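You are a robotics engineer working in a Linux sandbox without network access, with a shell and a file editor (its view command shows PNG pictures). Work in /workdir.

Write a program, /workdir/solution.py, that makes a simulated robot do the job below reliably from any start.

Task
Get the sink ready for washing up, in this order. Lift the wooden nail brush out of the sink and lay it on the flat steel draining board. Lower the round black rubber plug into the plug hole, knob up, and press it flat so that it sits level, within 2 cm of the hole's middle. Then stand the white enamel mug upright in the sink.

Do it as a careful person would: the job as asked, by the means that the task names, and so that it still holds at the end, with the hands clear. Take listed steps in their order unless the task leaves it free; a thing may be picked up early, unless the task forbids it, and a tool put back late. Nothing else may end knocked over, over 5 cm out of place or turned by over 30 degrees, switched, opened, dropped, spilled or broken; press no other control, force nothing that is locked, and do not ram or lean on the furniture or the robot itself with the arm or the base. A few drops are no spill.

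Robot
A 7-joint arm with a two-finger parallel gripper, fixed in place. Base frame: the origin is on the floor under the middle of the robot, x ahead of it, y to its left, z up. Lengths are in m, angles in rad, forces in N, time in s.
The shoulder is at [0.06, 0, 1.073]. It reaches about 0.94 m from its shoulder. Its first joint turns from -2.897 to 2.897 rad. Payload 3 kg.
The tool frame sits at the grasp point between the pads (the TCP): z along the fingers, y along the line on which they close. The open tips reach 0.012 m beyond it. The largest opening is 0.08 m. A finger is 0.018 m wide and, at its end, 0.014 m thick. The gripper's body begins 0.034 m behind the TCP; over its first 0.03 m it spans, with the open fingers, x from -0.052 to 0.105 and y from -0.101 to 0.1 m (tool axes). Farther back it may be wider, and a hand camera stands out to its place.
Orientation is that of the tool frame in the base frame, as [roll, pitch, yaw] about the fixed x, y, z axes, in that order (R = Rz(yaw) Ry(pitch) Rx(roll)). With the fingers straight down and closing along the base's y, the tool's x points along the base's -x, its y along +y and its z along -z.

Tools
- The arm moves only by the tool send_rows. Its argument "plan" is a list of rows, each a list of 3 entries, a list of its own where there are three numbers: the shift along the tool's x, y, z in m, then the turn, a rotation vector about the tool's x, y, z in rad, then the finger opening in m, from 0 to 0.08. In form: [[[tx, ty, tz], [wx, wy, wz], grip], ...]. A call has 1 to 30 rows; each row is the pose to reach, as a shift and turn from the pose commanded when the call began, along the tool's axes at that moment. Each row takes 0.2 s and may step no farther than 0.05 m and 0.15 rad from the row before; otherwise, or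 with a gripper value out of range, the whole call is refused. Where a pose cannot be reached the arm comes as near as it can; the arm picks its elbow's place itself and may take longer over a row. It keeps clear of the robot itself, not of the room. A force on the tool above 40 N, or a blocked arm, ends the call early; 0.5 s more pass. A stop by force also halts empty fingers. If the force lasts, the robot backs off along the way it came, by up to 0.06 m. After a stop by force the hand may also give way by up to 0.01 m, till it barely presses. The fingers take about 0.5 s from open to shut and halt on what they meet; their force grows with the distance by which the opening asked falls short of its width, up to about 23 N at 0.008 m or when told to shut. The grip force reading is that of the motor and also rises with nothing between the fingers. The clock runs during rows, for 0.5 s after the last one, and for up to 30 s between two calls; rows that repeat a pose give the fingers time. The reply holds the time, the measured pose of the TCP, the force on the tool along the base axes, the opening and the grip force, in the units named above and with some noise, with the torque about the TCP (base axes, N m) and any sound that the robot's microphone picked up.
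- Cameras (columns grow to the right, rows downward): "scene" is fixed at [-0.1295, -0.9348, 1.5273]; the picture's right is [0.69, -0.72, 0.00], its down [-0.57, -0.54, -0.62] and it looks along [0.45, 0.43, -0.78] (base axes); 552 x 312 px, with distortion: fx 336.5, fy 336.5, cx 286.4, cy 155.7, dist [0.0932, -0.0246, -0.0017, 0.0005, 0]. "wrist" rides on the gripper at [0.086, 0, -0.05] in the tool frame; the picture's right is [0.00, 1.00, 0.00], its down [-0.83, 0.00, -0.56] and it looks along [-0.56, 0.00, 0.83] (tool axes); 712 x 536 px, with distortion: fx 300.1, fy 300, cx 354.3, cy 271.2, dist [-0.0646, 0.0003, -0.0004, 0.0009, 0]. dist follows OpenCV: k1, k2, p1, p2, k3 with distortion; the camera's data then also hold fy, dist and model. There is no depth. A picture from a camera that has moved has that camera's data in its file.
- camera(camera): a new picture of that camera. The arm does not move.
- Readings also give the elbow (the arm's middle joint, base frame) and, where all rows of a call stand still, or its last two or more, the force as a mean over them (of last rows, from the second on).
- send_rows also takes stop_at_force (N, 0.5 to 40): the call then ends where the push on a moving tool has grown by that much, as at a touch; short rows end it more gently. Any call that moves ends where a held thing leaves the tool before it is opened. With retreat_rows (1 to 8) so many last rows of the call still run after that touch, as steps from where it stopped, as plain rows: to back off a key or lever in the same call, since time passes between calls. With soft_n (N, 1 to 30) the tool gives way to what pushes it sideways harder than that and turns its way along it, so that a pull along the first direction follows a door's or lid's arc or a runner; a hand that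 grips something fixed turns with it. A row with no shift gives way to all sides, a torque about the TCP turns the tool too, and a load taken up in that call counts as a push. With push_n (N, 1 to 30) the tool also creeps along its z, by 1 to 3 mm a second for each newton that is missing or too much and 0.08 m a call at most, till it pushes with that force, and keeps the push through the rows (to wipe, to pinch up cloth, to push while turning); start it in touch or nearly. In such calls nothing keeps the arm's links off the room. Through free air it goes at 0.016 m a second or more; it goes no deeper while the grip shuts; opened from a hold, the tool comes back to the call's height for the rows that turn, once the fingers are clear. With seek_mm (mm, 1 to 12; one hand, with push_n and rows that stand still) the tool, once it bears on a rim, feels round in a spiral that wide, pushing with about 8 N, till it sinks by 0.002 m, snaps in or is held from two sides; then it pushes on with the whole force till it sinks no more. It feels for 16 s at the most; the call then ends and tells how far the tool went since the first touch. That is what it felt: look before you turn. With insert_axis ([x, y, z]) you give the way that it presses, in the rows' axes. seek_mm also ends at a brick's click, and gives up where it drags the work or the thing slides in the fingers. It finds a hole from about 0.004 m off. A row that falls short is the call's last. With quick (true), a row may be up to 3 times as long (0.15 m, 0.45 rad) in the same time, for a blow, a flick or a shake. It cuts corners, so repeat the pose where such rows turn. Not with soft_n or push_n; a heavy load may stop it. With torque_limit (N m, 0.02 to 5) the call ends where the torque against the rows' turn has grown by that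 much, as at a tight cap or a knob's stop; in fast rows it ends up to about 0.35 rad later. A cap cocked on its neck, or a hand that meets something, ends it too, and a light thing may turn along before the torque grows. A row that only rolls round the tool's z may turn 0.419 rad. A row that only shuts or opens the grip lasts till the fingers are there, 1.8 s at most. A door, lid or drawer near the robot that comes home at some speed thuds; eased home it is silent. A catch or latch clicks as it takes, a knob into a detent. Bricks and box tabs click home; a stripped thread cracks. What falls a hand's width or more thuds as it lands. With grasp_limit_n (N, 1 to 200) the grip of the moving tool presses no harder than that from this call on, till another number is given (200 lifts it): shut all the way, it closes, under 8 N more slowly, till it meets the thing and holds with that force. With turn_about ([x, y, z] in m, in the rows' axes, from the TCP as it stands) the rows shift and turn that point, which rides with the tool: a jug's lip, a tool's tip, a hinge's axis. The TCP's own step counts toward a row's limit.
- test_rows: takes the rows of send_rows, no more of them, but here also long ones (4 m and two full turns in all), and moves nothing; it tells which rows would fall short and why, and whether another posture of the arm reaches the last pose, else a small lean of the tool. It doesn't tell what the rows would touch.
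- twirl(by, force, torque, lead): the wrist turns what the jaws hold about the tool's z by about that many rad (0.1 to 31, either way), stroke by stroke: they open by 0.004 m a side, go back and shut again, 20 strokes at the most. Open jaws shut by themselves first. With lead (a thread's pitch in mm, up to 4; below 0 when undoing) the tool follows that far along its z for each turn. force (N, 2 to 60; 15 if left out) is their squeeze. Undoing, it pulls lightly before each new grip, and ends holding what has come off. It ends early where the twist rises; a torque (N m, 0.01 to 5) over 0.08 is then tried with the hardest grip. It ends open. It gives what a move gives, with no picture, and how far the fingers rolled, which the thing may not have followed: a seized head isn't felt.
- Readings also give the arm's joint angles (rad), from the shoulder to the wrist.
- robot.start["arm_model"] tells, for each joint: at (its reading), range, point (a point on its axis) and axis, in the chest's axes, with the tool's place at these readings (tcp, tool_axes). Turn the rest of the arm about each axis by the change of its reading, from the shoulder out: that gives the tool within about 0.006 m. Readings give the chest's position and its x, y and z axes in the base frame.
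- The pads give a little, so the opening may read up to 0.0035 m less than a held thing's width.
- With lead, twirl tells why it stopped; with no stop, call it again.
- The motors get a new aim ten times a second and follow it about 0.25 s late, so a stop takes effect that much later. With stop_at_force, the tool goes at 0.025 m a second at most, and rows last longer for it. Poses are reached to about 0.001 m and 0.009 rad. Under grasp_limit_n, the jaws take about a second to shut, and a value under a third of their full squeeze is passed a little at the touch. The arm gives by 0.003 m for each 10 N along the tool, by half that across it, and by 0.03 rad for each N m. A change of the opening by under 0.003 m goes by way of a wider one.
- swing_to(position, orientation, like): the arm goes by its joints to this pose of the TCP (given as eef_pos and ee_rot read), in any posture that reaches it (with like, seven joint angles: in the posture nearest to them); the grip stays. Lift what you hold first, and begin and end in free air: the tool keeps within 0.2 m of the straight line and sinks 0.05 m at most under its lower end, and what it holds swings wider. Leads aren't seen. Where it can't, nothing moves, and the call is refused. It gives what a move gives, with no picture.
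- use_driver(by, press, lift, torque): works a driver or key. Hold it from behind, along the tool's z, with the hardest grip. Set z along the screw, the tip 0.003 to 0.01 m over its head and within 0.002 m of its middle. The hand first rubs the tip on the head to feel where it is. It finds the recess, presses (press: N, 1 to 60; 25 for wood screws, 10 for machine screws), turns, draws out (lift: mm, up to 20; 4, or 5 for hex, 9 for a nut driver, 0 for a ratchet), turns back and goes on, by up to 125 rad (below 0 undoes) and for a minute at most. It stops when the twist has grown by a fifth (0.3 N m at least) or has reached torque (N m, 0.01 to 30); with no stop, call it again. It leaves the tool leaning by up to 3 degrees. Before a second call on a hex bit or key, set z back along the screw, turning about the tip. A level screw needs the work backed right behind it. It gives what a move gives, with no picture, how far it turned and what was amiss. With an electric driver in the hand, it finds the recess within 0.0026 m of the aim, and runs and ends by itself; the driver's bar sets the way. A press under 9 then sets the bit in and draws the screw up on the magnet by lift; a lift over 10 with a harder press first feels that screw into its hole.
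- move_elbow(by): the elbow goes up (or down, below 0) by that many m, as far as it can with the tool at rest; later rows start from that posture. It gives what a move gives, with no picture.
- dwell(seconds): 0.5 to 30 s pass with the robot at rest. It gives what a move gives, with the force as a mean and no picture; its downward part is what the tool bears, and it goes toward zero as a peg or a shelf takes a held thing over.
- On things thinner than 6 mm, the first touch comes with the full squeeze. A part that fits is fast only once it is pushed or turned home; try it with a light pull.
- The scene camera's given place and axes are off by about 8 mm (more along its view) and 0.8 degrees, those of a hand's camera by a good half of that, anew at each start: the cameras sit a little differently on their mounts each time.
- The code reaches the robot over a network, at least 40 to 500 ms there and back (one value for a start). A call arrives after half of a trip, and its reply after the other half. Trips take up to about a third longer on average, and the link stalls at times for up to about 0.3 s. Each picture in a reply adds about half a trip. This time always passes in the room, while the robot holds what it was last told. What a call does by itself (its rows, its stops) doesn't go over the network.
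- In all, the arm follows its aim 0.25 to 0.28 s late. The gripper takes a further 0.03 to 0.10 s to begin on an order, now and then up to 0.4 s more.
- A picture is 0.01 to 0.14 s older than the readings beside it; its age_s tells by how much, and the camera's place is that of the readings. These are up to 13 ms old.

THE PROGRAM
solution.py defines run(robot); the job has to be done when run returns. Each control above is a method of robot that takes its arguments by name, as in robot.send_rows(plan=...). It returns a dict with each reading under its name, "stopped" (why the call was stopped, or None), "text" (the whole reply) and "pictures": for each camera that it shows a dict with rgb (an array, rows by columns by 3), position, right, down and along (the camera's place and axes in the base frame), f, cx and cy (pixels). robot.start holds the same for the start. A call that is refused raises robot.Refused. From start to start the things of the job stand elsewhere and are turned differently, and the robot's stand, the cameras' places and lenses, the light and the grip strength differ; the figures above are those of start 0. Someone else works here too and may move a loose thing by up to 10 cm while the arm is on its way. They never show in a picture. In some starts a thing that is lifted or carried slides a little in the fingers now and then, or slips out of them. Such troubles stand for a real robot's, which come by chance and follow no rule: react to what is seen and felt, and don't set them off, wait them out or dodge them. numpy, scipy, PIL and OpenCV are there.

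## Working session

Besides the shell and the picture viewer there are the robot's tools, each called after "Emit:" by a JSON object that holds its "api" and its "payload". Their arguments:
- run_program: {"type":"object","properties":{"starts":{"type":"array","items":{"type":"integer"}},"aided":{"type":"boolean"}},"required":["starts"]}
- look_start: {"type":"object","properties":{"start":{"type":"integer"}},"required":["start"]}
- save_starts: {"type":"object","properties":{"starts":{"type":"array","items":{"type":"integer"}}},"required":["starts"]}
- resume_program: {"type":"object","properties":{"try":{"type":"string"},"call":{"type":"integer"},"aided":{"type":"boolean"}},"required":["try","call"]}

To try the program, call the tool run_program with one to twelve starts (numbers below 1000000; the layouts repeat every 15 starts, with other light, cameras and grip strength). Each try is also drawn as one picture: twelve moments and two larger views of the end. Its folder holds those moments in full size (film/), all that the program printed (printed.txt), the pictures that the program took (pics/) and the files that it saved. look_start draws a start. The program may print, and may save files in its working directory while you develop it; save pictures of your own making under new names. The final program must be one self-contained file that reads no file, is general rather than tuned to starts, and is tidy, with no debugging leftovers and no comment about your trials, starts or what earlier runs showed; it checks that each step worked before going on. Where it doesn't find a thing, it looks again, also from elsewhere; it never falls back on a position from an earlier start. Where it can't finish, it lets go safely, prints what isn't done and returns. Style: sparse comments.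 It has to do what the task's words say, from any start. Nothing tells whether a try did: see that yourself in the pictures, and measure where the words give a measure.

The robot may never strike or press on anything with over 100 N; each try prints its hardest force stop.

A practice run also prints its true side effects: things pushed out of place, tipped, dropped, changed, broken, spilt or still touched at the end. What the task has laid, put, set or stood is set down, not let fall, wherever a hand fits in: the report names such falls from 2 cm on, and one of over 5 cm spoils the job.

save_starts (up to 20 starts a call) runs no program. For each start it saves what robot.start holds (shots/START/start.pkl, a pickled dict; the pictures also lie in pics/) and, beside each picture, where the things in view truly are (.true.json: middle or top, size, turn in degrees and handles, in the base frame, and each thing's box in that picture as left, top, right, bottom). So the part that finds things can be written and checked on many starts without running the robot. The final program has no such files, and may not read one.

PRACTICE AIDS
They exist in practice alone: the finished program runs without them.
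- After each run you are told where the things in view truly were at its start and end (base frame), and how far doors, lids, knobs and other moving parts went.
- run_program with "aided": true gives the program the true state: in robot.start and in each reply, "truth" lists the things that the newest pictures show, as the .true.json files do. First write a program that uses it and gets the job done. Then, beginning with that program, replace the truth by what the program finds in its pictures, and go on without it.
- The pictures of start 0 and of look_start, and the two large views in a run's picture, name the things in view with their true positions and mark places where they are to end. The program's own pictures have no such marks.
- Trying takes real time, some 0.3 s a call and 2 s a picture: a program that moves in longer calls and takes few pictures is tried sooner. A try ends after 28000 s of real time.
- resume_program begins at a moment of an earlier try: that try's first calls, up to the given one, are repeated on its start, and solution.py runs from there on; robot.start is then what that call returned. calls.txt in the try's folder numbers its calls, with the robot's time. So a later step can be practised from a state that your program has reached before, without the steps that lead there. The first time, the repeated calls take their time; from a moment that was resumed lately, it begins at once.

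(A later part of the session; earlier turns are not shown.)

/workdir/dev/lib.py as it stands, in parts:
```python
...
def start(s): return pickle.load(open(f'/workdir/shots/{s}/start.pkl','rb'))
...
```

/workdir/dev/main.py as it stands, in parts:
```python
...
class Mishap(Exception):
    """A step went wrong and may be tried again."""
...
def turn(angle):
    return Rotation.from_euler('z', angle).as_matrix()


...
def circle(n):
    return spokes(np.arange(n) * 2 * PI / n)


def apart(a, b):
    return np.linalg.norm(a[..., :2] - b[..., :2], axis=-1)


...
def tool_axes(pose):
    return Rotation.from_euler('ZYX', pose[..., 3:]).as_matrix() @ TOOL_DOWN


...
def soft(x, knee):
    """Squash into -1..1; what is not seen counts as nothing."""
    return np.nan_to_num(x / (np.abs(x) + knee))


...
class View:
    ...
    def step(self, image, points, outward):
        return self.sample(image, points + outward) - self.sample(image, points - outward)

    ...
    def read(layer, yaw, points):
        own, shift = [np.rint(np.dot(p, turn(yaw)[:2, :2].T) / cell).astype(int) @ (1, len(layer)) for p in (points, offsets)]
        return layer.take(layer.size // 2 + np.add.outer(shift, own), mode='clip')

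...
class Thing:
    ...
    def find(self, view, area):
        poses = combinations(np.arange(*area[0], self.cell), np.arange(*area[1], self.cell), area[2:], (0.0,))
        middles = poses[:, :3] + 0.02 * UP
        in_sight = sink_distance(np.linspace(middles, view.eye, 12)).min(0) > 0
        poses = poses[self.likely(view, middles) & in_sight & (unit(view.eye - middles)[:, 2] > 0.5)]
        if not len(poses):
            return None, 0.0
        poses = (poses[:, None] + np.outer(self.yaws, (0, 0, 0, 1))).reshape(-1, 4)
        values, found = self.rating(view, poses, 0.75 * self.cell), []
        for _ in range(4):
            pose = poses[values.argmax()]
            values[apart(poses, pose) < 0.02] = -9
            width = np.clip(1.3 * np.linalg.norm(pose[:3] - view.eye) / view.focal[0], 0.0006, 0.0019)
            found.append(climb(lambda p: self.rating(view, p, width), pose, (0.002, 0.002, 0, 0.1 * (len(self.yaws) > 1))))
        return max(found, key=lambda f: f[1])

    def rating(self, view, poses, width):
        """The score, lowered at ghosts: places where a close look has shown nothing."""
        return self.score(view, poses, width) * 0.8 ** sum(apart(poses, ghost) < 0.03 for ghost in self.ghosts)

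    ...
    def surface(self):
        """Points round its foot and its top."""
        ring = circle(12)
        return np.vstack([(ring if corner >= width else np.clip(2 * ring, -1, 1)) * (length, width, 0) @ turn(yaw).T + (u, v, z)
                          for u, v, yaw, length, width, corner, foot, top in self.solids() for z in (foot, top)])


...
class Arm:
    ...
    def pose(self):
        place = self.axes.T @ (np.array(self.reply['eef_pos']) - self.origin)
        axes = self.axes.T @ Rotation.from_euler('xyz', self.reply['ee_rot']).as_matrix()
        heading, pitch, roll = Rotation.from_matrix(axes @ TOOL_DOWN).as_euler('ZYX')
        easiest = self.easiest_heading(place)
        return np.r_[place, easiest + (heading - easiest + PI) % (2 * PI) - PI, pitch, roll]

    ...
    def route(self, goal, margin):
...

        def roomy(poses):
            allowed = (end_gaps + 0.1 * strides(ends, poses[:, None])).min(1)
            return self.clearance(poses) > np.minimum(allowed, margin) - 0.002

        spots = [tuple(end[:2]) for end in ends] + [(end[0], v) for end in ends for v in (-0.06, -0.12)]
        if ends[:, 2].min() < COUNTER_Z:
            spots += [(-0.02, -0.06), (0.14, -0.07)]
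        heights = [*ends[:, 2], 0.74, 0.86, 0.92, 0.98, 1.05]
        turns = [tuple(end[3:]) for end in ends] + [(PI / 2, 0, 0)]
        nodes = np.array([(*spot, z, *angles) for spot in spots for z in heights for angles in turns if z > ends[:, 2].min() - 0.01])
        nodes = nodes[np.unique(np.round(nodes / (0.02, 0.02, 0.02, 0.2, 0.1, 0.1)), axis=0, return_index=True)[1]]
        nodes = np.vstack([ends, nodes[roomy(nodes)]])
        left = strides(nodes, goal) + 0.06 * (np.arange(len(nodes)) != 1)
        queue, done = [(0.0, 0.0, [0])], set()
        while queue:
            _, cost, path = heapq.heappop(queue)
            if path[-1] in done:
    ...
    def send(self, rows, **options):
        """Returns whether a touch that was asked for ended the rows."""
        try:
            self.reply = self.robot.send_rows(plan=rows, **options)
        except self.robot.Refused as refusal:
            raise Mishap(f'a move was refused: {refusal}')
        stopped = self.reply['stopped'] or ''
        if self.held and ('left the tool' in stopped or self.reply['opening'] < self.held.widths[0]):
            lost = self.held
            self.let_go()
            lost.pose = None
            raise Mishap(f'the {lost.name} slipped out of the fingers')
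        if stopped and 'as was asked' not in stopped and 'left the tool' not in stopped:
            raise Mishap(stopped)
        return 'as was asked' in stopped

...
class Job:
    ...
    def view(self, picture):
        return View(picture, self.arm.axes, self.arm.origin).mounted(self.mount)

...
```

Emit:
{"api": "run_program", "payload": {"starts": [67,72,73,74,75,76], "aided": true}}

```text
start 67: the program ran to its end; ended at 277 s after 116 calls; force stops 0; side effects: none; picture: runs/018_start67/film.png
truly, at the start (base frame, m): nail brush middle [0.682, 0.196, 0.657], turned -90.0 degrees; draining board top [0.625, -0.305, 0.794], turned -90.0 degrees; sink plug middle [0.545, -0.245, 0.808], turned -90.0 degrees; plug hole top [0.67, 0.196, 0.632], turned -90.0 degrees; enamel mug middle [0.676, -0.286, 0.834], turned 1.0 degrees; sink top [0.682, 0.196, 0.64], turned -90.0 degrees; tap spout middle [0.802, 0.1, 0.961], turned to 0.0 degrees (shut 0.0, open 40.0)
truly, at the end (base frame, m): nail brush middle [0.751, -0.045, 0.657], turned 179.0 degrees; draining board top [0.625, -0.305, 0.794], turned -90.0 degrees; sink plug middle [0.545, -0.245, 0.808], turned -90.0 degrees; plug hole top [0.67, 0.196, 0.632], turned -90.0 degrees; enamel mug middle [0.676, -0.286, 0.834], turned 1.0 degrees; sink top [0.682, 0.196, 0.64], turned -90.0 degrees; sink drawer middle [0.57, -0.321, 0.68], slid to 0.0 (shut 0.0, open 0.33); hand gel pump middle [0.914, -0.329, 1.019], slid to -0.0 (shut 0.0, open 0.012); dish soap cap middle [0.921, -0.263, 0.964], turned -102.0 degrees; foam soap pump middle [0.925, -0.406, 0.947], slid to -0.0 (shut 0.0, open 0.014); hand gel bottle middle [0.919, -0.33, 0.896], turned -90.0 degrees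; dish soap bottle middle [0.921, -0.263, 0.876], turned -102.0 degrees
truly, parts that move: tap spout turns from 0 (shut) to 40 (open) degrees: 0 at the start, 0 to 0 on the way, 0 at the end; tap lever turns from 0 (shut) to 80 (open) degrees: -0 at the start, -0 to -0 on the way, -0 at the end; sink drawer slides from 0 (shut) to 330 (open) mm: 0 at the start, 0 to 0 on the way, 0 at the end; hand gel pump slides from 0 (shut) to 12 (open) mm: -0 at the start, -0 to -0 on the way, -0 at the end; foam soap pump slides from 0 (shut) to 14 (open) mm: -0 at the start, -0 to -0 on the way, -0 at the end
TEST PUSHED 0 [0.262 0.004 0.64 ]
rake [0.262 0.006 0.64  1.521]
rake [0.241 0.066 0.64  1.508]
rake [0.241 0.067 0.64  1.515]
rake [0.241 0.067 0.64  1.515]
Trying again: there is no room for the hand.
rake [0.242 0.07  0.64  1.558]
Trying again: there is no room for the hand.
rake [0.242 0.07  0.64  1.558]
Trying again: there is no room for the hand.
rake [0.242 0.07  0.64  1.558]
Trying again: there is no room for the hand.
rake [0.242 0.07  0.64  1.558]
Trying again: there is no room for the hand.
rake [0.242 0.07  0.64  1.558]
Trying again: there is no room for the hand.
Giving up: it went wrong too often.
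Not done: the brush is not laid on the draining board; the plug is not pressed into the plug hole; the mug is not standing in the sink.

start 72: the program ran to its end; ended at 67 s after 26 calls; force stops 0; side effects: none; picture: runs/018_start72/film.png
truly, at the start (base frame, m): nail brush middle [0.55, -0.414, 0.657], turned -135.0 degrees; draining board top [0.156, -0.728, 0.794], turned -135.0 degrees; sink plug middle [0.142, -0.629, 0.808], turned -135.0 degrees; plug hole top [0.542, -0.406, 0.632], turned -135.0 degrees; enamel mug middle [0.173, -0.764, 0.834], turned 87.0 degrees; sink top [0.55, -0.414, 0.64], turned -135.0 degrees; tap spout middle [0.567, -0.567, 0.961], turned to 0.0 degrees (shut 0.0, open 40.0)
truly, at the end (base frame, m): nail brush middle [0.415, -0.434, 0.657], turned -135.0 degrees; draining board top [0.156, -0.728, 0.794], turned -135.0 degrees; sink plug middle [0.142, -0.629, 0.808], turned -135.0 degrees; plug hole top [0.542, -0.406, 0.632], turned -135.0 degrees; enamel mug middle [0.173, -0.764, 0.834], turned 87.0 degrees; sink top [0.55, -0.414, 0.64], turned -135.0 degrees; sink drawer middle [0.105, -0.701, 0.68], slid to 0.0 (shut 0.0, open 0.33); hand gel pump middle [0.343, -0.949, 1.019], slid to -0.0 (shut 0.0, open 0.012); dish soap cap middle [0.395, -0.908, 0.964], turned -147.0 degrees; foam soap pump middle [0.296, -1.012, 0.947], slid to -0.0 (shut 0.0, open 0.014); hand gel bottle middle [0.346, -0.953, 0.896], turned -135.0 degrees; dish soap bottle middle [0.395, -0.908, 0.876], turned -147.0 degrees
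truly, parts that move: tap spout turns from 0 (shut) to 40 (open) degrees: 0 at the start, 0 to 0 on the way, 0 at the end; tap lever turns from 0 (shut) to 80 (open) degrees: -0 at the start, -0 to -0 on the way, -0 at the end; sink drawer slides from 0 (shut) to 330 (open) mm: 0 at the start, 0 to 0 on the way, 0 at the end; hand gel pump slides from 0 (shut) to 12 (open) mm: -0 at the start, -0 to -0 on the way, -0 at the end; foam soap pump slides from 0 (shut) to 14 (open) mm: -0 at the start, -0 to -0 on the way, -0 at the end
Giving up: there is no room for the hand.
Not done: the brush is not laid on the draining board; the plug is not pressed into the plug hole; the mug is not standing in the sink.

start 73: the program ran to its end; ended at 162 s after 70 calls; force stops 0; side effects: none; picture: runs/018_start73/film.png
truly, at the start (base frame, m): nail brush middle [0.379, 0.586, 0.657], turned -45.0 degrees; draining board top [0.693, 0.191, 0.794], turned -45.0 degrees; sink plug middle [0.594, 0.177, 0.808], turned -45.0 degrees; plug hole top [0.37, 0.577, 0.632], turned -45.0 degrees; enamel mug middle [0.83, 0.209, 0.834], turned 86.0 degrees; sink top [0.379, 0.586, 0.64], turned -45.0 degrees; tap spout middle [0.532, 0.603, 0.961], turned to 0.0 degrees (shut 0.0, open 40.0)
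truly, at the end (base frame, m): nail brush middle [0.672, 0.305, 0.811], turned -135.0 degrees; draining board top [0.693, 0.191, 0.794], turned -45.0 degrees; sink plug middle [0.594, 0.177, 0.808], turned -45.0 degrees; plug hole top [0.37, 0.577, 0.632], turned -45.0 degrees; enamel mug middle [0.83, 0.209, 0.834], turned 86.0 degrees; sink top [0.379, 0.586, 0.64], turned -45.0 degrees; sink drawer middle [0.665, 0.141, 0.68], slid to 0.0 (shut 0.0, open 0.33); hand gel pump middle [0.914, 0.379, 1.019], slid to -0.0 (shut 0.0, open 0.012); dish soap cap middle [0.872, 0.43, 0.964], turned -57.0 degrees; foam soap pump middle [0.977, 0.332, 0.947], slid to -0.0 (shut 0.0, open 0.014); hand gel bottle middle [0.918, 0.382, 0.896], turned -45.0 degrees; dish soap bottle middle [0.872, 0.43, 0.876], turned -57.0 degrees
truly, parts that move: tap spout turns from 0 (shut) to 40 (open) degrees: 0 at the start, 0 to 0 on the way, 0 at the end; tap lever turns from 0 (shut) to 80 (open) degrees: -0 at the start, -0 to -0 on the way, -0 at the end; sink drawer slides from 0 (shut) to 330 (open) mm: 0 at the start, 0 to 0 on the way, 0 at the end; hand gel pump slides from 0 (shut) to 12 (open) mm: -0 at the start, -0 to -0 on the way, -0 at the end; foam soap pump slides from 0 (shut) to 14 (open) mm: -0 at the start, -0 to -0 on the way, -0 at the end
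TEST PUSHED 0 [ 0.256 -0.028  0.64 ]
rake [ 0.258 -0.033  0.64   1.565]
The sink is ready.

start 74: the program ran to its end; ended at 171 s after 69 calls; force stops 0; side effects: none; picture: runs/018_start74/film.png
truly, at the start (base frame, m): nail brush middle [0.682, 0.096, 0.657], turned -90.0 degrees; draining board top [0.625, -0.405, 0.794], turned -90.0 degrees; sink plug middle [0.511, -0.311, 0.808], turned 90.0 degrees; plug hole top [0.67, 0.096, 0.632], turned -90.0 degrees; enamel mug middle [0.628, -0.272, 0.834], turned 56.0 degrees; sink top [0.682, 0.096, 0.64], turned -90.0 degrees; tap spout middle [0.802, 0.0, 0.961], turned to 0.0 degrees (shut 0.0, open 40.0); tap lever middle [0.878, -0.111, 0.928], turned to -0.0 degrees (shut 0.0, open 80.0)
truly, at the end (base frame, m): nail brush middle [0.709, -0.411, 0.811], turned 180.0 degrees; draining board top [0.625, -0.405, 0.794], turned -90.0 degrees; sink plug middle [0.511, -0.311, 0.808], turned 90.0 degrees; plug hole top [0.67, 0.096, 0.632], turned -90.0 degrees; enamel mug middle [0.628, -0.272, 0.834], turned 56.0 degrees; sink top [0.682, 0.096, 0.64], turned -90.0 degrees; sink drawer middle [0.57, -0.421, 0.68], slid to 0.0 (shut 0.0, open 0.33); hand gel pump middle [0.914, -0.429, 1.019], slid to -0.0 (shut 0.0, open 0.012); dish soap cap middle [0.921, -0.363, 0.964], turned -102.0 degrees; foam soap pump middle [0.925, -0.507, 0.947], slid to -0.0 (shut 0.0, open 0.014); hand gel bottle middle [0.919, -0.43, 0.896], turned -90.0 degrees; dish soap bottle middle [0.921, -0.363, 0.876], turned -102.0 degrees
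truly, parts that move: tap spout turns from 0 (shut) to 40 (open) degrees: 0 at the start, 0 to 0 on the way, 0 at the end; tap lever turns from 0 (shut) to 80 (open) degrees: -0 at the start, -0 to -0 on the way, -0 at the end; sink drawer slides from 0 (shut) to 330 (open) mm: 0 at the start, 0 to 0 on the way, 0 at the end; hand gel pump slides from 0 (shut) to 12 (open) mm: -0 at the start, -0 to -0 on the way, -0 at the end; foam soap pump slides from 0 (shut) to 14 (open) mm: -0 at the start, -0 to -0 on the way, -0 at the end; stickered sink door turns from 0 (shut) to 88 (open) degrees: 0 at the start, 0 to 0 on the way, 0 at the end; centre sink door turns from 0 (shut) to 100 (open) degrees: 0 at the start, 0 to 0 on the way, 0 at the end
TEST PUSHED 0 [ 0.247 -0.052  0.64 ]
rake [ 0.246 -0.054  0.64   1.577]
The sink is ready.

start 75: the program ran to its end; ended at 76 s after 29 calls; force stops 0; side effects: none; picture: runs/018_start75/film.png
truly, at the start (base frame, m): nail brush middle [0.586, -0.379, 0.657], turned -135.0 degrees; draining board top [0.191, -0.693, 0.794], turned -135.0 degrees; sink plug middle [0.177, -0.594, 0.808], turned -135.0 degrees; plug hole top [0.577, -0.37, 0.632], turned -135.0 degrees; enamel mug middle [0.091, -0.709, 0.834], turned -62.0 degrees; sink top [0.586, -0.379, 0.64], turned -135.0 degrees
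truly, at the end (base frame, m): nail brush middle [0.49, -0.495, 0.657], turned 135.0 degrees; draining board top [0.191, -0.693, 0.794], turned -135.0 degrees; sink plug middle [0.177, -0.594, 0.808], turned -135.0 degrees; plug hole top [0.577, -0.37, 0.632], turned -135.0 degrees; enamel mug middle [0.091, -0.709, 0.834], turned -62.0 degrees; sink top [0.586, -0.379, 0.64], turned -135.0 degrees; hand gel pump middle [0.379, -0.914, 1.019], slid to -0.0 (shut 0.0, open 0.012); dish soap cap middle [0.43, -0.873, 0.964], turned -147.0 degrees; foam soap pump middle [0.332, -0.977, 0.947], slid to -0.0 (shut 0.0, open 0.014); hand gel bottle middle [0.382, -0.918, 0.896], turned -135.0 degrees; dish soap bottle middle [0.43, -0.872, 0.876], turned -147.0 degrees
truly, parts that move: tap spout turns from 0 (shut) to 40 (open) degrees: 0 at the start, 0 to 0 on the way, 0 at the end; tap lever turns from 0 (shut) to 80 (open) degrees: -0 at the start, -0 to -0 on the way, -0 at the end; hand gel pump slides from 0 (shut) to 12 (open) mm: -0 at the start, -0 to -0 on the way, -0 at the end; foam soap pump slides from 0 (shut) to 14 (open) mm: -0 at the start, -0 to -0 on the way, -0 at the end
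Giving up: there is no room for the hand.
Not done: the brush is not laid on the draining board; the plug is not pressed into the plug hole; the mug is not standing in the sink.

start 76: the program ran to its end; ended at 77 s after 33 calls; force stops 0; side effects: none; picture: runs/018_start76/film.png
truly, at the start (base frame, m): nail brush middle [0.55, -0.344, 0.657], turned -135.0 degrees; draining board top [0.156, -0.658, 0.794], turned -135.0 degrees; sink plug middle [0.141, -0.559, 0.808], turned -135.0 degrees; plug hole top [0.542, -0.335, 0.632], turned -135.0 degrees; enamel mug middle [0.257, -0.671, 0.834], turned 62.0 degrees; sink top [0.55, -0.344, 0.64], turned -135.0 degrees; tap spout middle [0.567, -0.497, 0.961], turned to 0.0 degrees (shut 0.0, open 40.0); tap lever middle [0.543, -0.628, 0.928], turned to -0.0 degrees (shut 0.0, open 80.0); yellow sponge middle [0.454, -0.74, 0.817]; sponge tray middle [0.483, -0.72, 0.825], turned -133.0 degrees; dish soap cap middle [0.395, -0.837, 0.964], turned -147.0 degrees; sink drawer middle [0.105, -0.63, 0.68], slid to 0.0 (shut 0.0, open 0.33); dish soap bottle middle [0.395, -0.837, 0.876], turned -147.0 degrees; hand gel pump middle [0.343, -0.879, 1.019], slid to -0.0 (shut 0.0, open 0.012)
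truly, at the end (base frame, m): nail brush middle [0.443, -0.34, 0.657], turned -135.0 degrees; draining board top [0.156, -0.658, 0.794], turned -135.0 degrees; sink plug middle [0.141, -0.559, 0.808], turned -135.0 degrees; plug hole top [0.542, -0.335, 0.632], turned -135.0 degrees; enamel mug middle [0.257, -0.671, 0.834], turned 62.0 degrees; sink top [0.55, -0.344, 0.64], turned -135.0 degrees; sink drawer middle [0.105, -0.63, 0.68], slid to 0.0 (shut 0.0, open 0.33); hand gel pump middle [0.343, -0.879, 1.019], slid to -0.0 (shut 0.0, open 0.012); dish soap cap middle [0.395, -0.837, 0.964], turned -147.0 degrees; foam soap pump middle [0.296, -0.942, 0.947], slid to -0.0 (shut 0.0, open 0.014); hand gel bottle middle [0.346, -0.883, 0.896], turned -135.0 degrees; dish soap bottle middle [0.395, -0.837, 0.876], turned -147.0 degrees
truly, parts that move: tap spout turns from 0 (shut) to 40 (open) degrees: 0 at the start, 0 to 0 on the way, 0 at the end; tap lever turns from 0 (shut) to 80 (open) degrees: -0 at the start, -0 to -0 on the way, -0 at the end; sink drawer slides from 0 (shut) to 330 (open) mm: 0 at the start, 0 to 0 on the way, 0 at the end; hand gel pump slides from 0 (shut) to 12 (open) mm: -0 at the start, -0 to -0 on the way, -0 at the end; foam soap pump slides from 0 (shut) to 14 (open) mm: -0 at the start, -0 to -0 on the way, -0 at the end; centre sink door turns from 0 (shut) to 100 (open) degrees: 0 at the start, 0 to 0 on the way, 0 at the end; stickered sink door turns from 0 (shut) to 88 (open) degrees: 0 at the start, 0 to 0 on the way, 0 at the end
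Giving up: there is no room for the hand.
Not done: the brush is not laid on the draining board; the plug is not pressed into the plug hole; the mug is not standing in the sink.
```

```bash
cd /workdir && awk '$1>78 && $1<215' runs/018_start67/trace.txt | grep -v "None\|pic\|route" | cut -c1-170; tail -8 runs/018_start75/trace.txt | cut -c1-170
```

```text
  81.8 glide [0.2356, 0.0038, 0.666, 0.0, 0.0, 0.0] err [0.5, -0.3, 0.1, -0.5, -2.0, -1.6]  [-0.4, -0.4, -1.0] 0.0001
  82.9 glide [0.2261, 0.0034, 0.6661, -0.0, -0.1, -0.1] err [0.4, 0.0, -1.3, 0.0, 0.0, 1.0]  [-0.1, 0.0, 0.5] 0.0001
  84.6 glide [0.2265, 0.0035, 0.7098, -0.0, -0.1, -0.0] err [-0.5, -1.6, 0.5, 1.0, 9.0, 8.2]  [0.4, -0.3, 0.2] 0.0001
  86.2 grip 0.08 0.08 0.1
  90.9 glide [0.0, -0.11, 0.86, 90.0, 0.0, 0.0] err [-1.7, 2.7, 1.5, -3.3, 0.0, -6.6]  [0.1, -0.1, -0.3] 0.08
  92.2 glide [0.0, -0.11, 0.9, 90.0, 0.0, 0.0] err [-0.7, -0.1, -1.5, -5.3, 0.0, 1.6]  [0.1, 0.3, -0.2] 0.08
  92.2 find brush [0.2615, 0.0056, 0.64, 87.1] 0.89 terr [-2.1  0. ] tilt 0 cpu 0.5
  92.2 find brush [0.2615, 0.0056, 0.64, 87.1] 0.89 terr [-2.1  0. ] tilt 0 cpu 0.6
  94.8 grip 0.08 0.08 0.0
  97.2 grip 0.08 0.08 0.1
  97.2 choose [0.2702, -0.0198, 0.694, 0.0, -33.2, -0.0] cpu 0.2
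 102.7 glide [0.2702, -0.0198, 0.7854, 0.0, -33.2, 0.0] err [0.2, 0.5, -0.2, 10.5, 2.0, -6.6]  [-1.0, 0.3, 0.2] 0.08
 102.7 find brush [0.262, 0.0056, 0.64, 90.0] 0.87 terr [-1.6  0. ] tilt 0 cpu 0.3
 102.7 choose [0.272, -0.0194, 0.694, 0.0, -33.2, -0.0] cpu 0.2
 105.5 grip 0.0 0.0001 18.6
 106.9 glide [0.272, -0.0194, 0.739, 0.0, -33.2, 0.0] err [0.2, 0.5, 0.6, -5.5, 2.0, 3.6]  [0.6, 0.6, -0.2] 0.0001
 110.2 glide [0.272, -0.0194, 0.694, 0.0, -33.2, -0.0] err [0.2, -0.7, -0.6, -5.5, 2.0, 3.6]  [0.0, 0.1, 0.6] 0.0001
 113.7 glide [0.2902, -0.02, 0.6934, -0.3, -33.1, 0.2] err [-1.5, 0.6, 0.3, 0.0, 0.0, 0.0] TOUCH [-0.1, 0.1, 0.5] 0.0001
 114.8 glide [0.2867, -0.0195, 0.6937, -0.3, -33.1, 0.2] err [0.1, 0.1, 0.2, 0.0, 0.0, 0.0]  [0.5, 0.5, 0.7] 0.0001
 118.5 glide [0.2868, -0.0194, 0.6739, -0.3, -33.1, 0.2] err [-0.3, 0.1, -0.5, 0.0, 0.0, 0.0]  [0.9, -0.1, -0.2] 0.0001
 124.7 glide [0.1865, -0.0193, 0.6734, -0.3, -33.1, 0.2] err [0.2, -0.2, 0.4, 0.0, 0.0, 0.0]  [0.4, 0.0, -1.0] 0.0001
 126.4 glide [0.1867, -0.0195, 0.7188, -0.3, -33.1, 0.2] err [0.7, -0.2, -0.7, 0.0, 0.0, 0.0]  [-0.4, -0.2, -0.2] 0.0001
 127.9 grip 0.08 0.0801 0.0
 132.8 glide [0.0, -0.11, 0.9, 90.0, 0.0, 0.0] err [-0.4, -1.2, 0.0, 3.8, 0.0, -1.6]  [0.1, 0.1, -0.4] 0.0801
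 132.8 find brush [0.2414, 0.0663, 0.64, 86.4] 0.71 terr [ 0.7 -2.4] tilt 0 cpu 0.7
 132.8 find brush [0.2414, 0.0663, 0.64, 86.4] 0.71 terr [ 0.7 -2.4] tilt 0 cpu 0.9
 135.9 grip 0.08 0.0801 0.0
 138.8 grip 0.08 0.0801 0.1
 138.8 choose [0.2498, 0.0407, 0.694, 30.0, -33.2, -0.0] cpu 0.3
 143.7 glide [0.14, -0.07, 0.7854, 30.0, -33.2, 0.0] err [-0.3, -0.1, 1.1, -4.1, 1.0, 1.6]  [-0.6, 0.3, -0.1] 0.0801
 145.8 glide [0.2498, 0.0407, 0.7854, 30.0, -33.2, 0.0] err [-0.2, -0.3, 1.2, -3.1, 2.0, 1.6]  [0.1, 0.2, -0.6] 0.0801
 145.8 find brush [0.2399, 0.0681, 0.64, 89.3] 0.84 terr [-0.8 -0.5] tilt 0 cpu 0.8
 145.8 choose [0.2496, 0.043, 0.694, 30.0, -33.2, -0.0] cpu 0.3
 149.6 grip 0.0 0.0001 19.2
 151.0 glide [0.2496, 0.043, 0.739, 30.0, -33.2, 0.0] err [-0.3, 1.2, -1.0, 4.9, 2.0, -1.6]  [1.0, 0.5, 0.5] 0.0001
 154.3 glide [0.2496, 0.043, 0.694, 30.0, -33.2, -0.0] err [0.0, -0.5, -1.3, 4.9, 2.0, -1.6]  [1.0, -0.1, -0.1] 0.0001
 157.6 glide [0.2676, 0.0423, 0.6927, 30.3, -33.1, -0.1] err [-0.6, -0.1, 1.8, 0.0, -1.0, 0.0] TOUCH [-0.2, 0.7, 0.7] 0.0001
 158.7 glide [0.265, 0.0422, 0.6945, 30.3, -33.2, -0.1] err [-0.2, 0.1, -0.2, 0.0, 1.0, -0.0]  [-0.1, 0.1, -0.1] 0.0001
 160.6 glide [0.2648, 0.0423, 0.6743, 30.3, -33.1, -0.1] err [0.0, 0.1, 14.9, 0.0, 0.0, 0.0] TOUCH [0.4, 0.3, -0.1] 0.0001
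 161.7 glide [0.2648, 0.0424, 0.6912, 30.3, -33.1, -0.1] err [0.1, -0.0, -0.1, 0.0, 0.0, 0.0]  [0.6, 0.2, -0.3] 0.0001
 167.8 glide [0.1649, 0.0436, 0.6911, 30.3, -33.1, -0.1] err [0.1, 0.2, 0.4, 0.0, 0.0, 0.0]  [0.5, 0.2, -0.1] 0.0001
 169.5 glide [0.165, 0.0439, 0.7365, 30.3, -33.1, -0.1] err [-0.7, -0.6, 0.1, 0.0, 0.0, 0.0]  [0.0, -0.8, -0.7] 0.0001
 171.0 grip 0.08 0.0793 0.1
 175.0 glide [0.0, -0.11, 0.9, 90.0, 0.0, 0.0] err [0.9, -0.8, 0.3, -0.2, 0.0, 0.4]  [0.3, 0.1, 0.2] 0.0793
 175.0 find brush [0.2411, 0.0668, 0.64, 86.8] 0.68 terr [ 0.4 -1.9] tilt 0 cpu 0.4
 175.0 find brush [0.2411, 0.0668, 0.64, 86.8] 0.68 terr [ 0.4 -1.9] tilt 0 cpu 0.5
 177.4 grip 0.08 0.0793 0.0
 180.4 grip 0.08 0.0793 0.0
 180.4 choose [0.2497, 0.0412, 0.694, 30.0, -33.2, -0.0] cpu 0.4
 185.3 glide [0.14, -0.07, 0.7854, 30.0, -33.2, 0.0] err [-0.0, 1.0, -0.5, 3.9, -3.0, 3.6]  [-0.2, -0.5, 0.0] 0.0793
 187.4 glide [0.2497, 0.0412, 0.7854, 30.0, -33.2, 0.0] err [-0.1, -1.4, -1.6, -2.1, 2.0, -3.6]  [-0.6, 0.0, 0.1] 0.0793
 187.4 find brush [0.2399, 0.0684, 0.64, 89.3] 0.84 terr [-0.8 -0.3] tilt 0 cpu 1.0
 187.4 choose [0.2496, 0.0433, 0.694, 30.0, -33.2, -0.0] cpu 0.3
 191.0 grip 0.0 0.0 19.1
 192.4 glide [0.2496, 0.0433, 0.739, 30.0, -33.2, 0.0] err [-0.8, 1.2, 0.1, -2.1, 2.0, -3.6]  [-0.1, 0.0, -0.3] 0.0
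 195.7 glide [0.2496, 0.0433, 0.694, 30.0, -33.2, -0.0] err [0.4, -0.3, 0.4, 1.9, -3.0, 4.6]  [0.3, 0.7, -0.5] 0.0
 199.0 glide [0.268, 0.0427, 0.6944, 30.1, -33.4, 0.3] err [-1.1, -0.2, 0.5, 0.0, 0.0, 0.0] TOUCH [0.1, 0.3, 0.2] 0.0
 200.1 glide [0.2649, 0.0425, 0.6949, 30.1, -33.4, 0.3] err [-0.5, -1.2, 0.1, 2.0, -0.0, -0.0]  [0.0, -0.7, -0.3] 0.0
 201.2 glide [0.2649, 0.0425, 0.6949, 30.1, -33.4, 0.3] err [0.8, 0.6, 0.2, 2.0, -0.0, -0.0]  [-0.3, 0.3, -0.4] 0.0
 202.3 glide [0.2649, 0.0425, 0.6949, 30.1, -33.4, 0.3] err [-0.5, 0.7, 0.1, 2.0, -0.0, -0.0]  [0.2, -0.6, 0.0] 0.0
 203.4 glide [0.2649, 0.0425, 0.6949, 30.1, -33.4, 0.3] err [0.6, -0.4, -1.1, -9.0, 0.0, 1.0]  [-0.3, -0.4, 0.0] 0.0
 205.3 glide [0.2655, 0.0421, 0.6738, 29.6, -33.4, 0.3] err [-1.2, 0.2, 15.2, 0.0, 0.0, 0.0] TOUCH [-0.3, 0.0, 0.9] 0.0
 206.4 glide [0.2643, 0.0423, 0.691, 29.6, -33.4, 0.3] err [-0.1, -0.2, 0.0, 2.0, -0.0, -0.0]  [0.0, -0.3, 0.1] 0.0
 212.5 glide [0.1642, 0.0433, 0.691, 29.7, -33.4, 0.3] err [0.5, 0.1, 0.4, 0.0, 0.0, 0.0]  [-0.8, 0.7, -0.4] 0.0
 214.3 glide [0.1647, 0.0435, 0.7364, 29.7, -33.4, 0.3] err [0.6, -0.0, -0.6, 0.0, 0.0, 0.0]  [0.3, -0.5, -0.3] 0.0
  64.9 glide [0.1497, 0.015, 0.7082, 89.9, 9.7, 0.1] err [0.9, -0.5, 0.0, 0.0, 0.0, 0.0]  [0.1, -0.3, 0.3] 0.0736
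  66.3 grip 0.08 0.0795 0.1
  66.3 pic 7
  66.3 find brush [0.1503, 0.0148, 0.64, 90.7] 0.83 terr [0.7 1.1] tilt 0 cpu 0.7
  66.3 choose [0.2145, 0.0148, 0.666, 0.0, 0.0, 0.0] cpu 0.0
  69.1 grip 0.0 0.0 32.0
  71.0 glide [0.1504, 0.0145, 0.74, 90.0, 0.0, 0.0] err [1.0, 0.4, 0.6, -1.4, 4.0, -1.6]  [0.5, 0.9, -0.3] 0.0
  75.6 glide [0.5, -0.15, 1.05, 90.0, 0.0, 0.0] err [0.5, 0.7, 0.4, 1.6, 0.0, 0.4]  [0.1, 0.2, -0.4] 0.0
```

```bash
cd /workdir/dev && cp main.py main_v4.py && awk 'length>120 {print FILENAME": "FNR": "length": "$0}' main.py; python - <<'E'
import ast,re
src=open('main.py').read(); t=ast.parse(src)
names=set()
for n in ast.walk(t):
    if isinstance(n,(ast.FunctionDef,ast.ClassDef)): names.add(n.name)
for n in t.body:
    if isinstance(n,ast.Assign):
        for x in ast.walk(n.targets[0]):
            if isinstance(x,ast.Name): names.add(x.id)
for n in sorted(names):
    if len(re.findall(r'\b'+n+r'\b',src))<2: print('unused',n)
for f in ast.walk(t):
    if isinstance(f,ast.FunctionDef):
        st={x.id for x in ast.walk(f) if isinstance(x,ast.Name) and isinstance(x.ctx,ast.Store)}|{a.arg for a in f.args.args}
        ld={x.id for x in ast.walk(f) if isinstance(x,ast.Name) and isinstance(x.ctx,ast.Load)}
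        if st-ld-{'_','self'}: print(f.name,st-ld-{'_','self'})
E
```

```text
main.py: 301: 126:         own, shift = [np.rint(np.dot(p, turn(yaw)[:2, :2].T) / cell).astype(int) @ (1, len(layer)) for p in (points, offsets)]
main.py: 348: 123:         contrast = soft(view.step(view.grey, edges + (shifts @ view.axes.T)[:, None, None], width * outward), 0.7).mean(-1)
main.py: 391: 123:             found.append(climb(lambda p: self.rating(view, p, width), pose, (0.002, 0.002, 0, 0.1 * (len(self.yaws) > 1))))
main.py: 416: 128:         return np.vstack([(ring if corner >= width else np.clip(2 * ring, -1, 1)) * (length, width, 0) @ turn(yaw).T + (u, v, z)
main.py: 585: 136:         level = view.eye + (points - view.eye)[..., None, :] * ((axis[:, 2] - view.eye[2]) / (points[..., 2:] - view.eye[2]))[..., None]
main.py: 624: 125:         """The last joint's crossing axis and the plate beside it, in the tool's axes; the elbow's swing is kept as it is."""
main.py: 678: 133:         nodes = np.array([(*spot, z, *angles) for spot in spots for z in heights for angles in turns if z > ends[:, 2].min() - 0.01])
main.py: 725: 127:         rows = [[((pose[:3] - start[:3]) @ axes).tolist(), Rotation.from_matrix(axes.T @ tool_axes(pose)).as_rotvec().tolist(),
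unused run
seen {'view'}
```

```bash
cd /workdir/dev && python - <<'E'
s=open('main.py').read()
def rep(a,b):
    global s
    assert s.count(a)==1,(s.count(a),a)
    s=s.replace(a,b)
rep("""        own, shift = [np.rint(np.dot(p, turn(yaw)[:2, :2].T) / cell).astype(int) @ (1, len(layer)) for p in (points, offsets)]
""","""        to_cells = turn(yaw)[:2, :2].T / cell
        own, shift = [np.rint(np.dot(p, to_cells)).astype(int) @ (1, len(layer)) for p in (points, offsets)]
""")
rep("""        contrast = soft(view.step(view.grey, edges + (shifts @ view.axes.T)[:, None, None], width * outward), 0.7).mean(-1)
""","""        shifted = edges + (shifts @ view.axes.T)[:, None, None]
        contrast = soft(view.step(view.grey, shifted, width * outward), 0.7).mean(-1)
""")
rep("""        values, found = self.rating(view, poses, 0.75 * self.cell), []
""","""        values, found = self.rating(view, poses, 0.75 * self.cell), []
        steps = (0.002, 0.002, 0, 0.1 if len(self.yaws) > 1 else 0)
""")
rep("""width), pose, (0.002, 0.002, 0, 0.1 * (len(self.yaws) > 1))))""","""width), pose, steps))""")
rep("""        ring = circle(12)
        return np.vstack([(ring if corner >= width else np.clip(2 * ring, -1, 1)) * (length, width, 0) @ turn(yaw).T + (u, v, z)
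""","""        ring, square = circle(12), np.clip(2 * circle(12), -1, 1)
        return np.vstack([(ring if corner >= width else square) * (length, width, 0) @ turn(yaw).T + (u, v, z)
""")
rep("""        level = view.eye + (points - view.eye)[..., None, :] * ((axis[:, 2] - view.eye[2]) / (points[..., 2:] - view.eye[2]))[..., None]
        self.votes = self.votes + (votes * (apart(level, axis).min(-1) > 0.046)).mean(-1)
""","""        rays = (points - view.eye)[..., None, :]
        crossings = view.eye + rays * (axis[:, 2:] - view.eye[2]) / rays[..., 2:]
        beside_body = apart(crossings, axis).min(-1) > 0.046
        self.votes = self.votes + (votes * beside_body).mean(-1)
""")
rep('''"""The last joint's crossing axis and the plate beside it, in the tool's axes; the elbow's swing is kept as it is."""''',
    '''"""The middle of the wrist's bend and the forearm's plate beside it, in the tool's axes."""''')
rep("""        heights = [*ends[:, 2], 0.74, 0.86, 0.92, 0.98, 1.05]
""","""        heights = [z for z in (*ends[:, 2], 0.74, 0.86, 0.92, 0.98, 1.05) if z > ends[:, 2].min() - 0.01]
""")
rep(""" for angles in turns if z > ends[:, 2].min() - 0.01])""",""" for angles in turns])""")
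rep("""        rows = [[((pose[:3] - start[:3]) @ axes).tolist(), Rotation.from_matrix(axes.T @ tool_axes(pose)).as_rotvec().tolist(),
                 self.command] for pose in poses]
""","""        shifts = (poses[:, :3] - start[:3]) @ axes
        turns = Rotation.from_matrix(axes.T @ tool_axes(poses)).as_rotvec()
        rows = [[*row, self.command] for row in zip(shifts.tolist(), turns.tolist())]
""")
rep("""and 'left the tool' not in stopped:
            raise Mishap(stopped)""","""and 'left the tool' not in stopped:
            self.shunned.append(self.pose)
            raise Mishap(stopped)""")
open('main.py','w').write(s)
E
awk 'length>120' main.py; time python t6.py 1 | tail -40
```

```text
0 [ 0.1  -0.64  1.07] [[0.441, -0.137, 0.794, 0.0], [0.579, -0.132, 0.794, 1.274]]
1 [ 0.1  -0.59  1.07] [[0.441, -0.136, 0.794, 0.0], [0.453, 0.03, 0.794, 3.438]]
2 [ 0.14 -0.59  1.07] [[0.492, -0.088, 0.794, 3.159], [0.623, -0.008, 0.794, 1.885]]
3 [ 0.14 -0.64  1.07] [[0.41, -0.154, 0.794, 3.142], [0.43, -0.019, 0.794, -1.1]]
4 [ 0.34 -0.59  1.07] [[0.442, -0.137, 0.794, 0.0], [0.602, 0.109, 0.794, -1.588]]
5 [ 0.1  -0.67  1.07] [[0.441, -0.137, 0.794, 0.0], [0.532, -0.024, 0.794, 0.07]]
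6 [ 0.19 -0.64  1.07] [[0.441, -0.137, 0.794, 0.0], [0.472, -0.046, 0.794, 1.466]]
7 [ 0.2  -0.62  1.07] [[0.441, -0.137, 0.794, 0.0], [0.482, -0.022, 0.794, 1.588]]
8 [ 0.2  -0.62  1.07] [[0.441, -0.137, 0.794, 0.0], [0.609, -0.18, 0.794, 3.56]]
9 [ 0.24 -0.69  1.07] [[0.441, -0.137, 0.794, 0.0], [0.407, 0.084, 0.794, 3.299]]
10 [ 0.15 -0.67  1.07] [[0.409, -0.089, 0.794, 0.0], [0.628, -0.115, 0.794, 3.368]]
11 [ 0.1  -0.59  1.07] [[0.543, -0.077, 0.794, 4.695], [0.413, -0.025, 0.794, 2.81]]
12 [ 0.05 -0.64  1.07] [[0.44, -0.137, 0.794, 0.0], [0.526, -0.009, 0.794, 3.875]]
13 [ 0.19 -0.64  1.07] [[0.441, -0.137, 0.794, 0.0], [0.596, 0.041, 0.794, 2.286]]
14 [ 0.1  -0.62  1.07] [[0.407, -0.171, 0.794, 3.142], [0.381, -0.063, 0.794, 2.548]]
brush 250 fail 0.0 tight 0.0 lean 0.424
plug 6 [ 0.523 -0.107  0.794  0.   ] gap -1 hover 1 d 0.08
plug 3 [ 0.418 -0.1    0.794  3.142] gap -1 hover 1 d 0.082
plug 8 [ 0.53  -0.158  0.794  0.   ] gap 0.0038 hover 0.0132 d 0.081
plug 7 [ 0.47  -0.102  0.794  0.   ] gap -1 hover 1 d 0.081
plug 227 fail 0.013215859030837005 tight 0.05726872246696035 lean 0.10572687224669604
mug 13 [0.656 0.117 0.794 2.286] gap 0.003 hover 0.0053 d 
mug 200 fail 0.0 tight 0.005 lean 0.08
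real	0m43.638s
user	0m41.630s
sys	0m2.002s
```

```bash
cd /workdir && cat dev/main.py dev/debug.py > solution.py && python -c "import ast;ast.parse(open('solution.py').read())"
```

```text
(no output)
```

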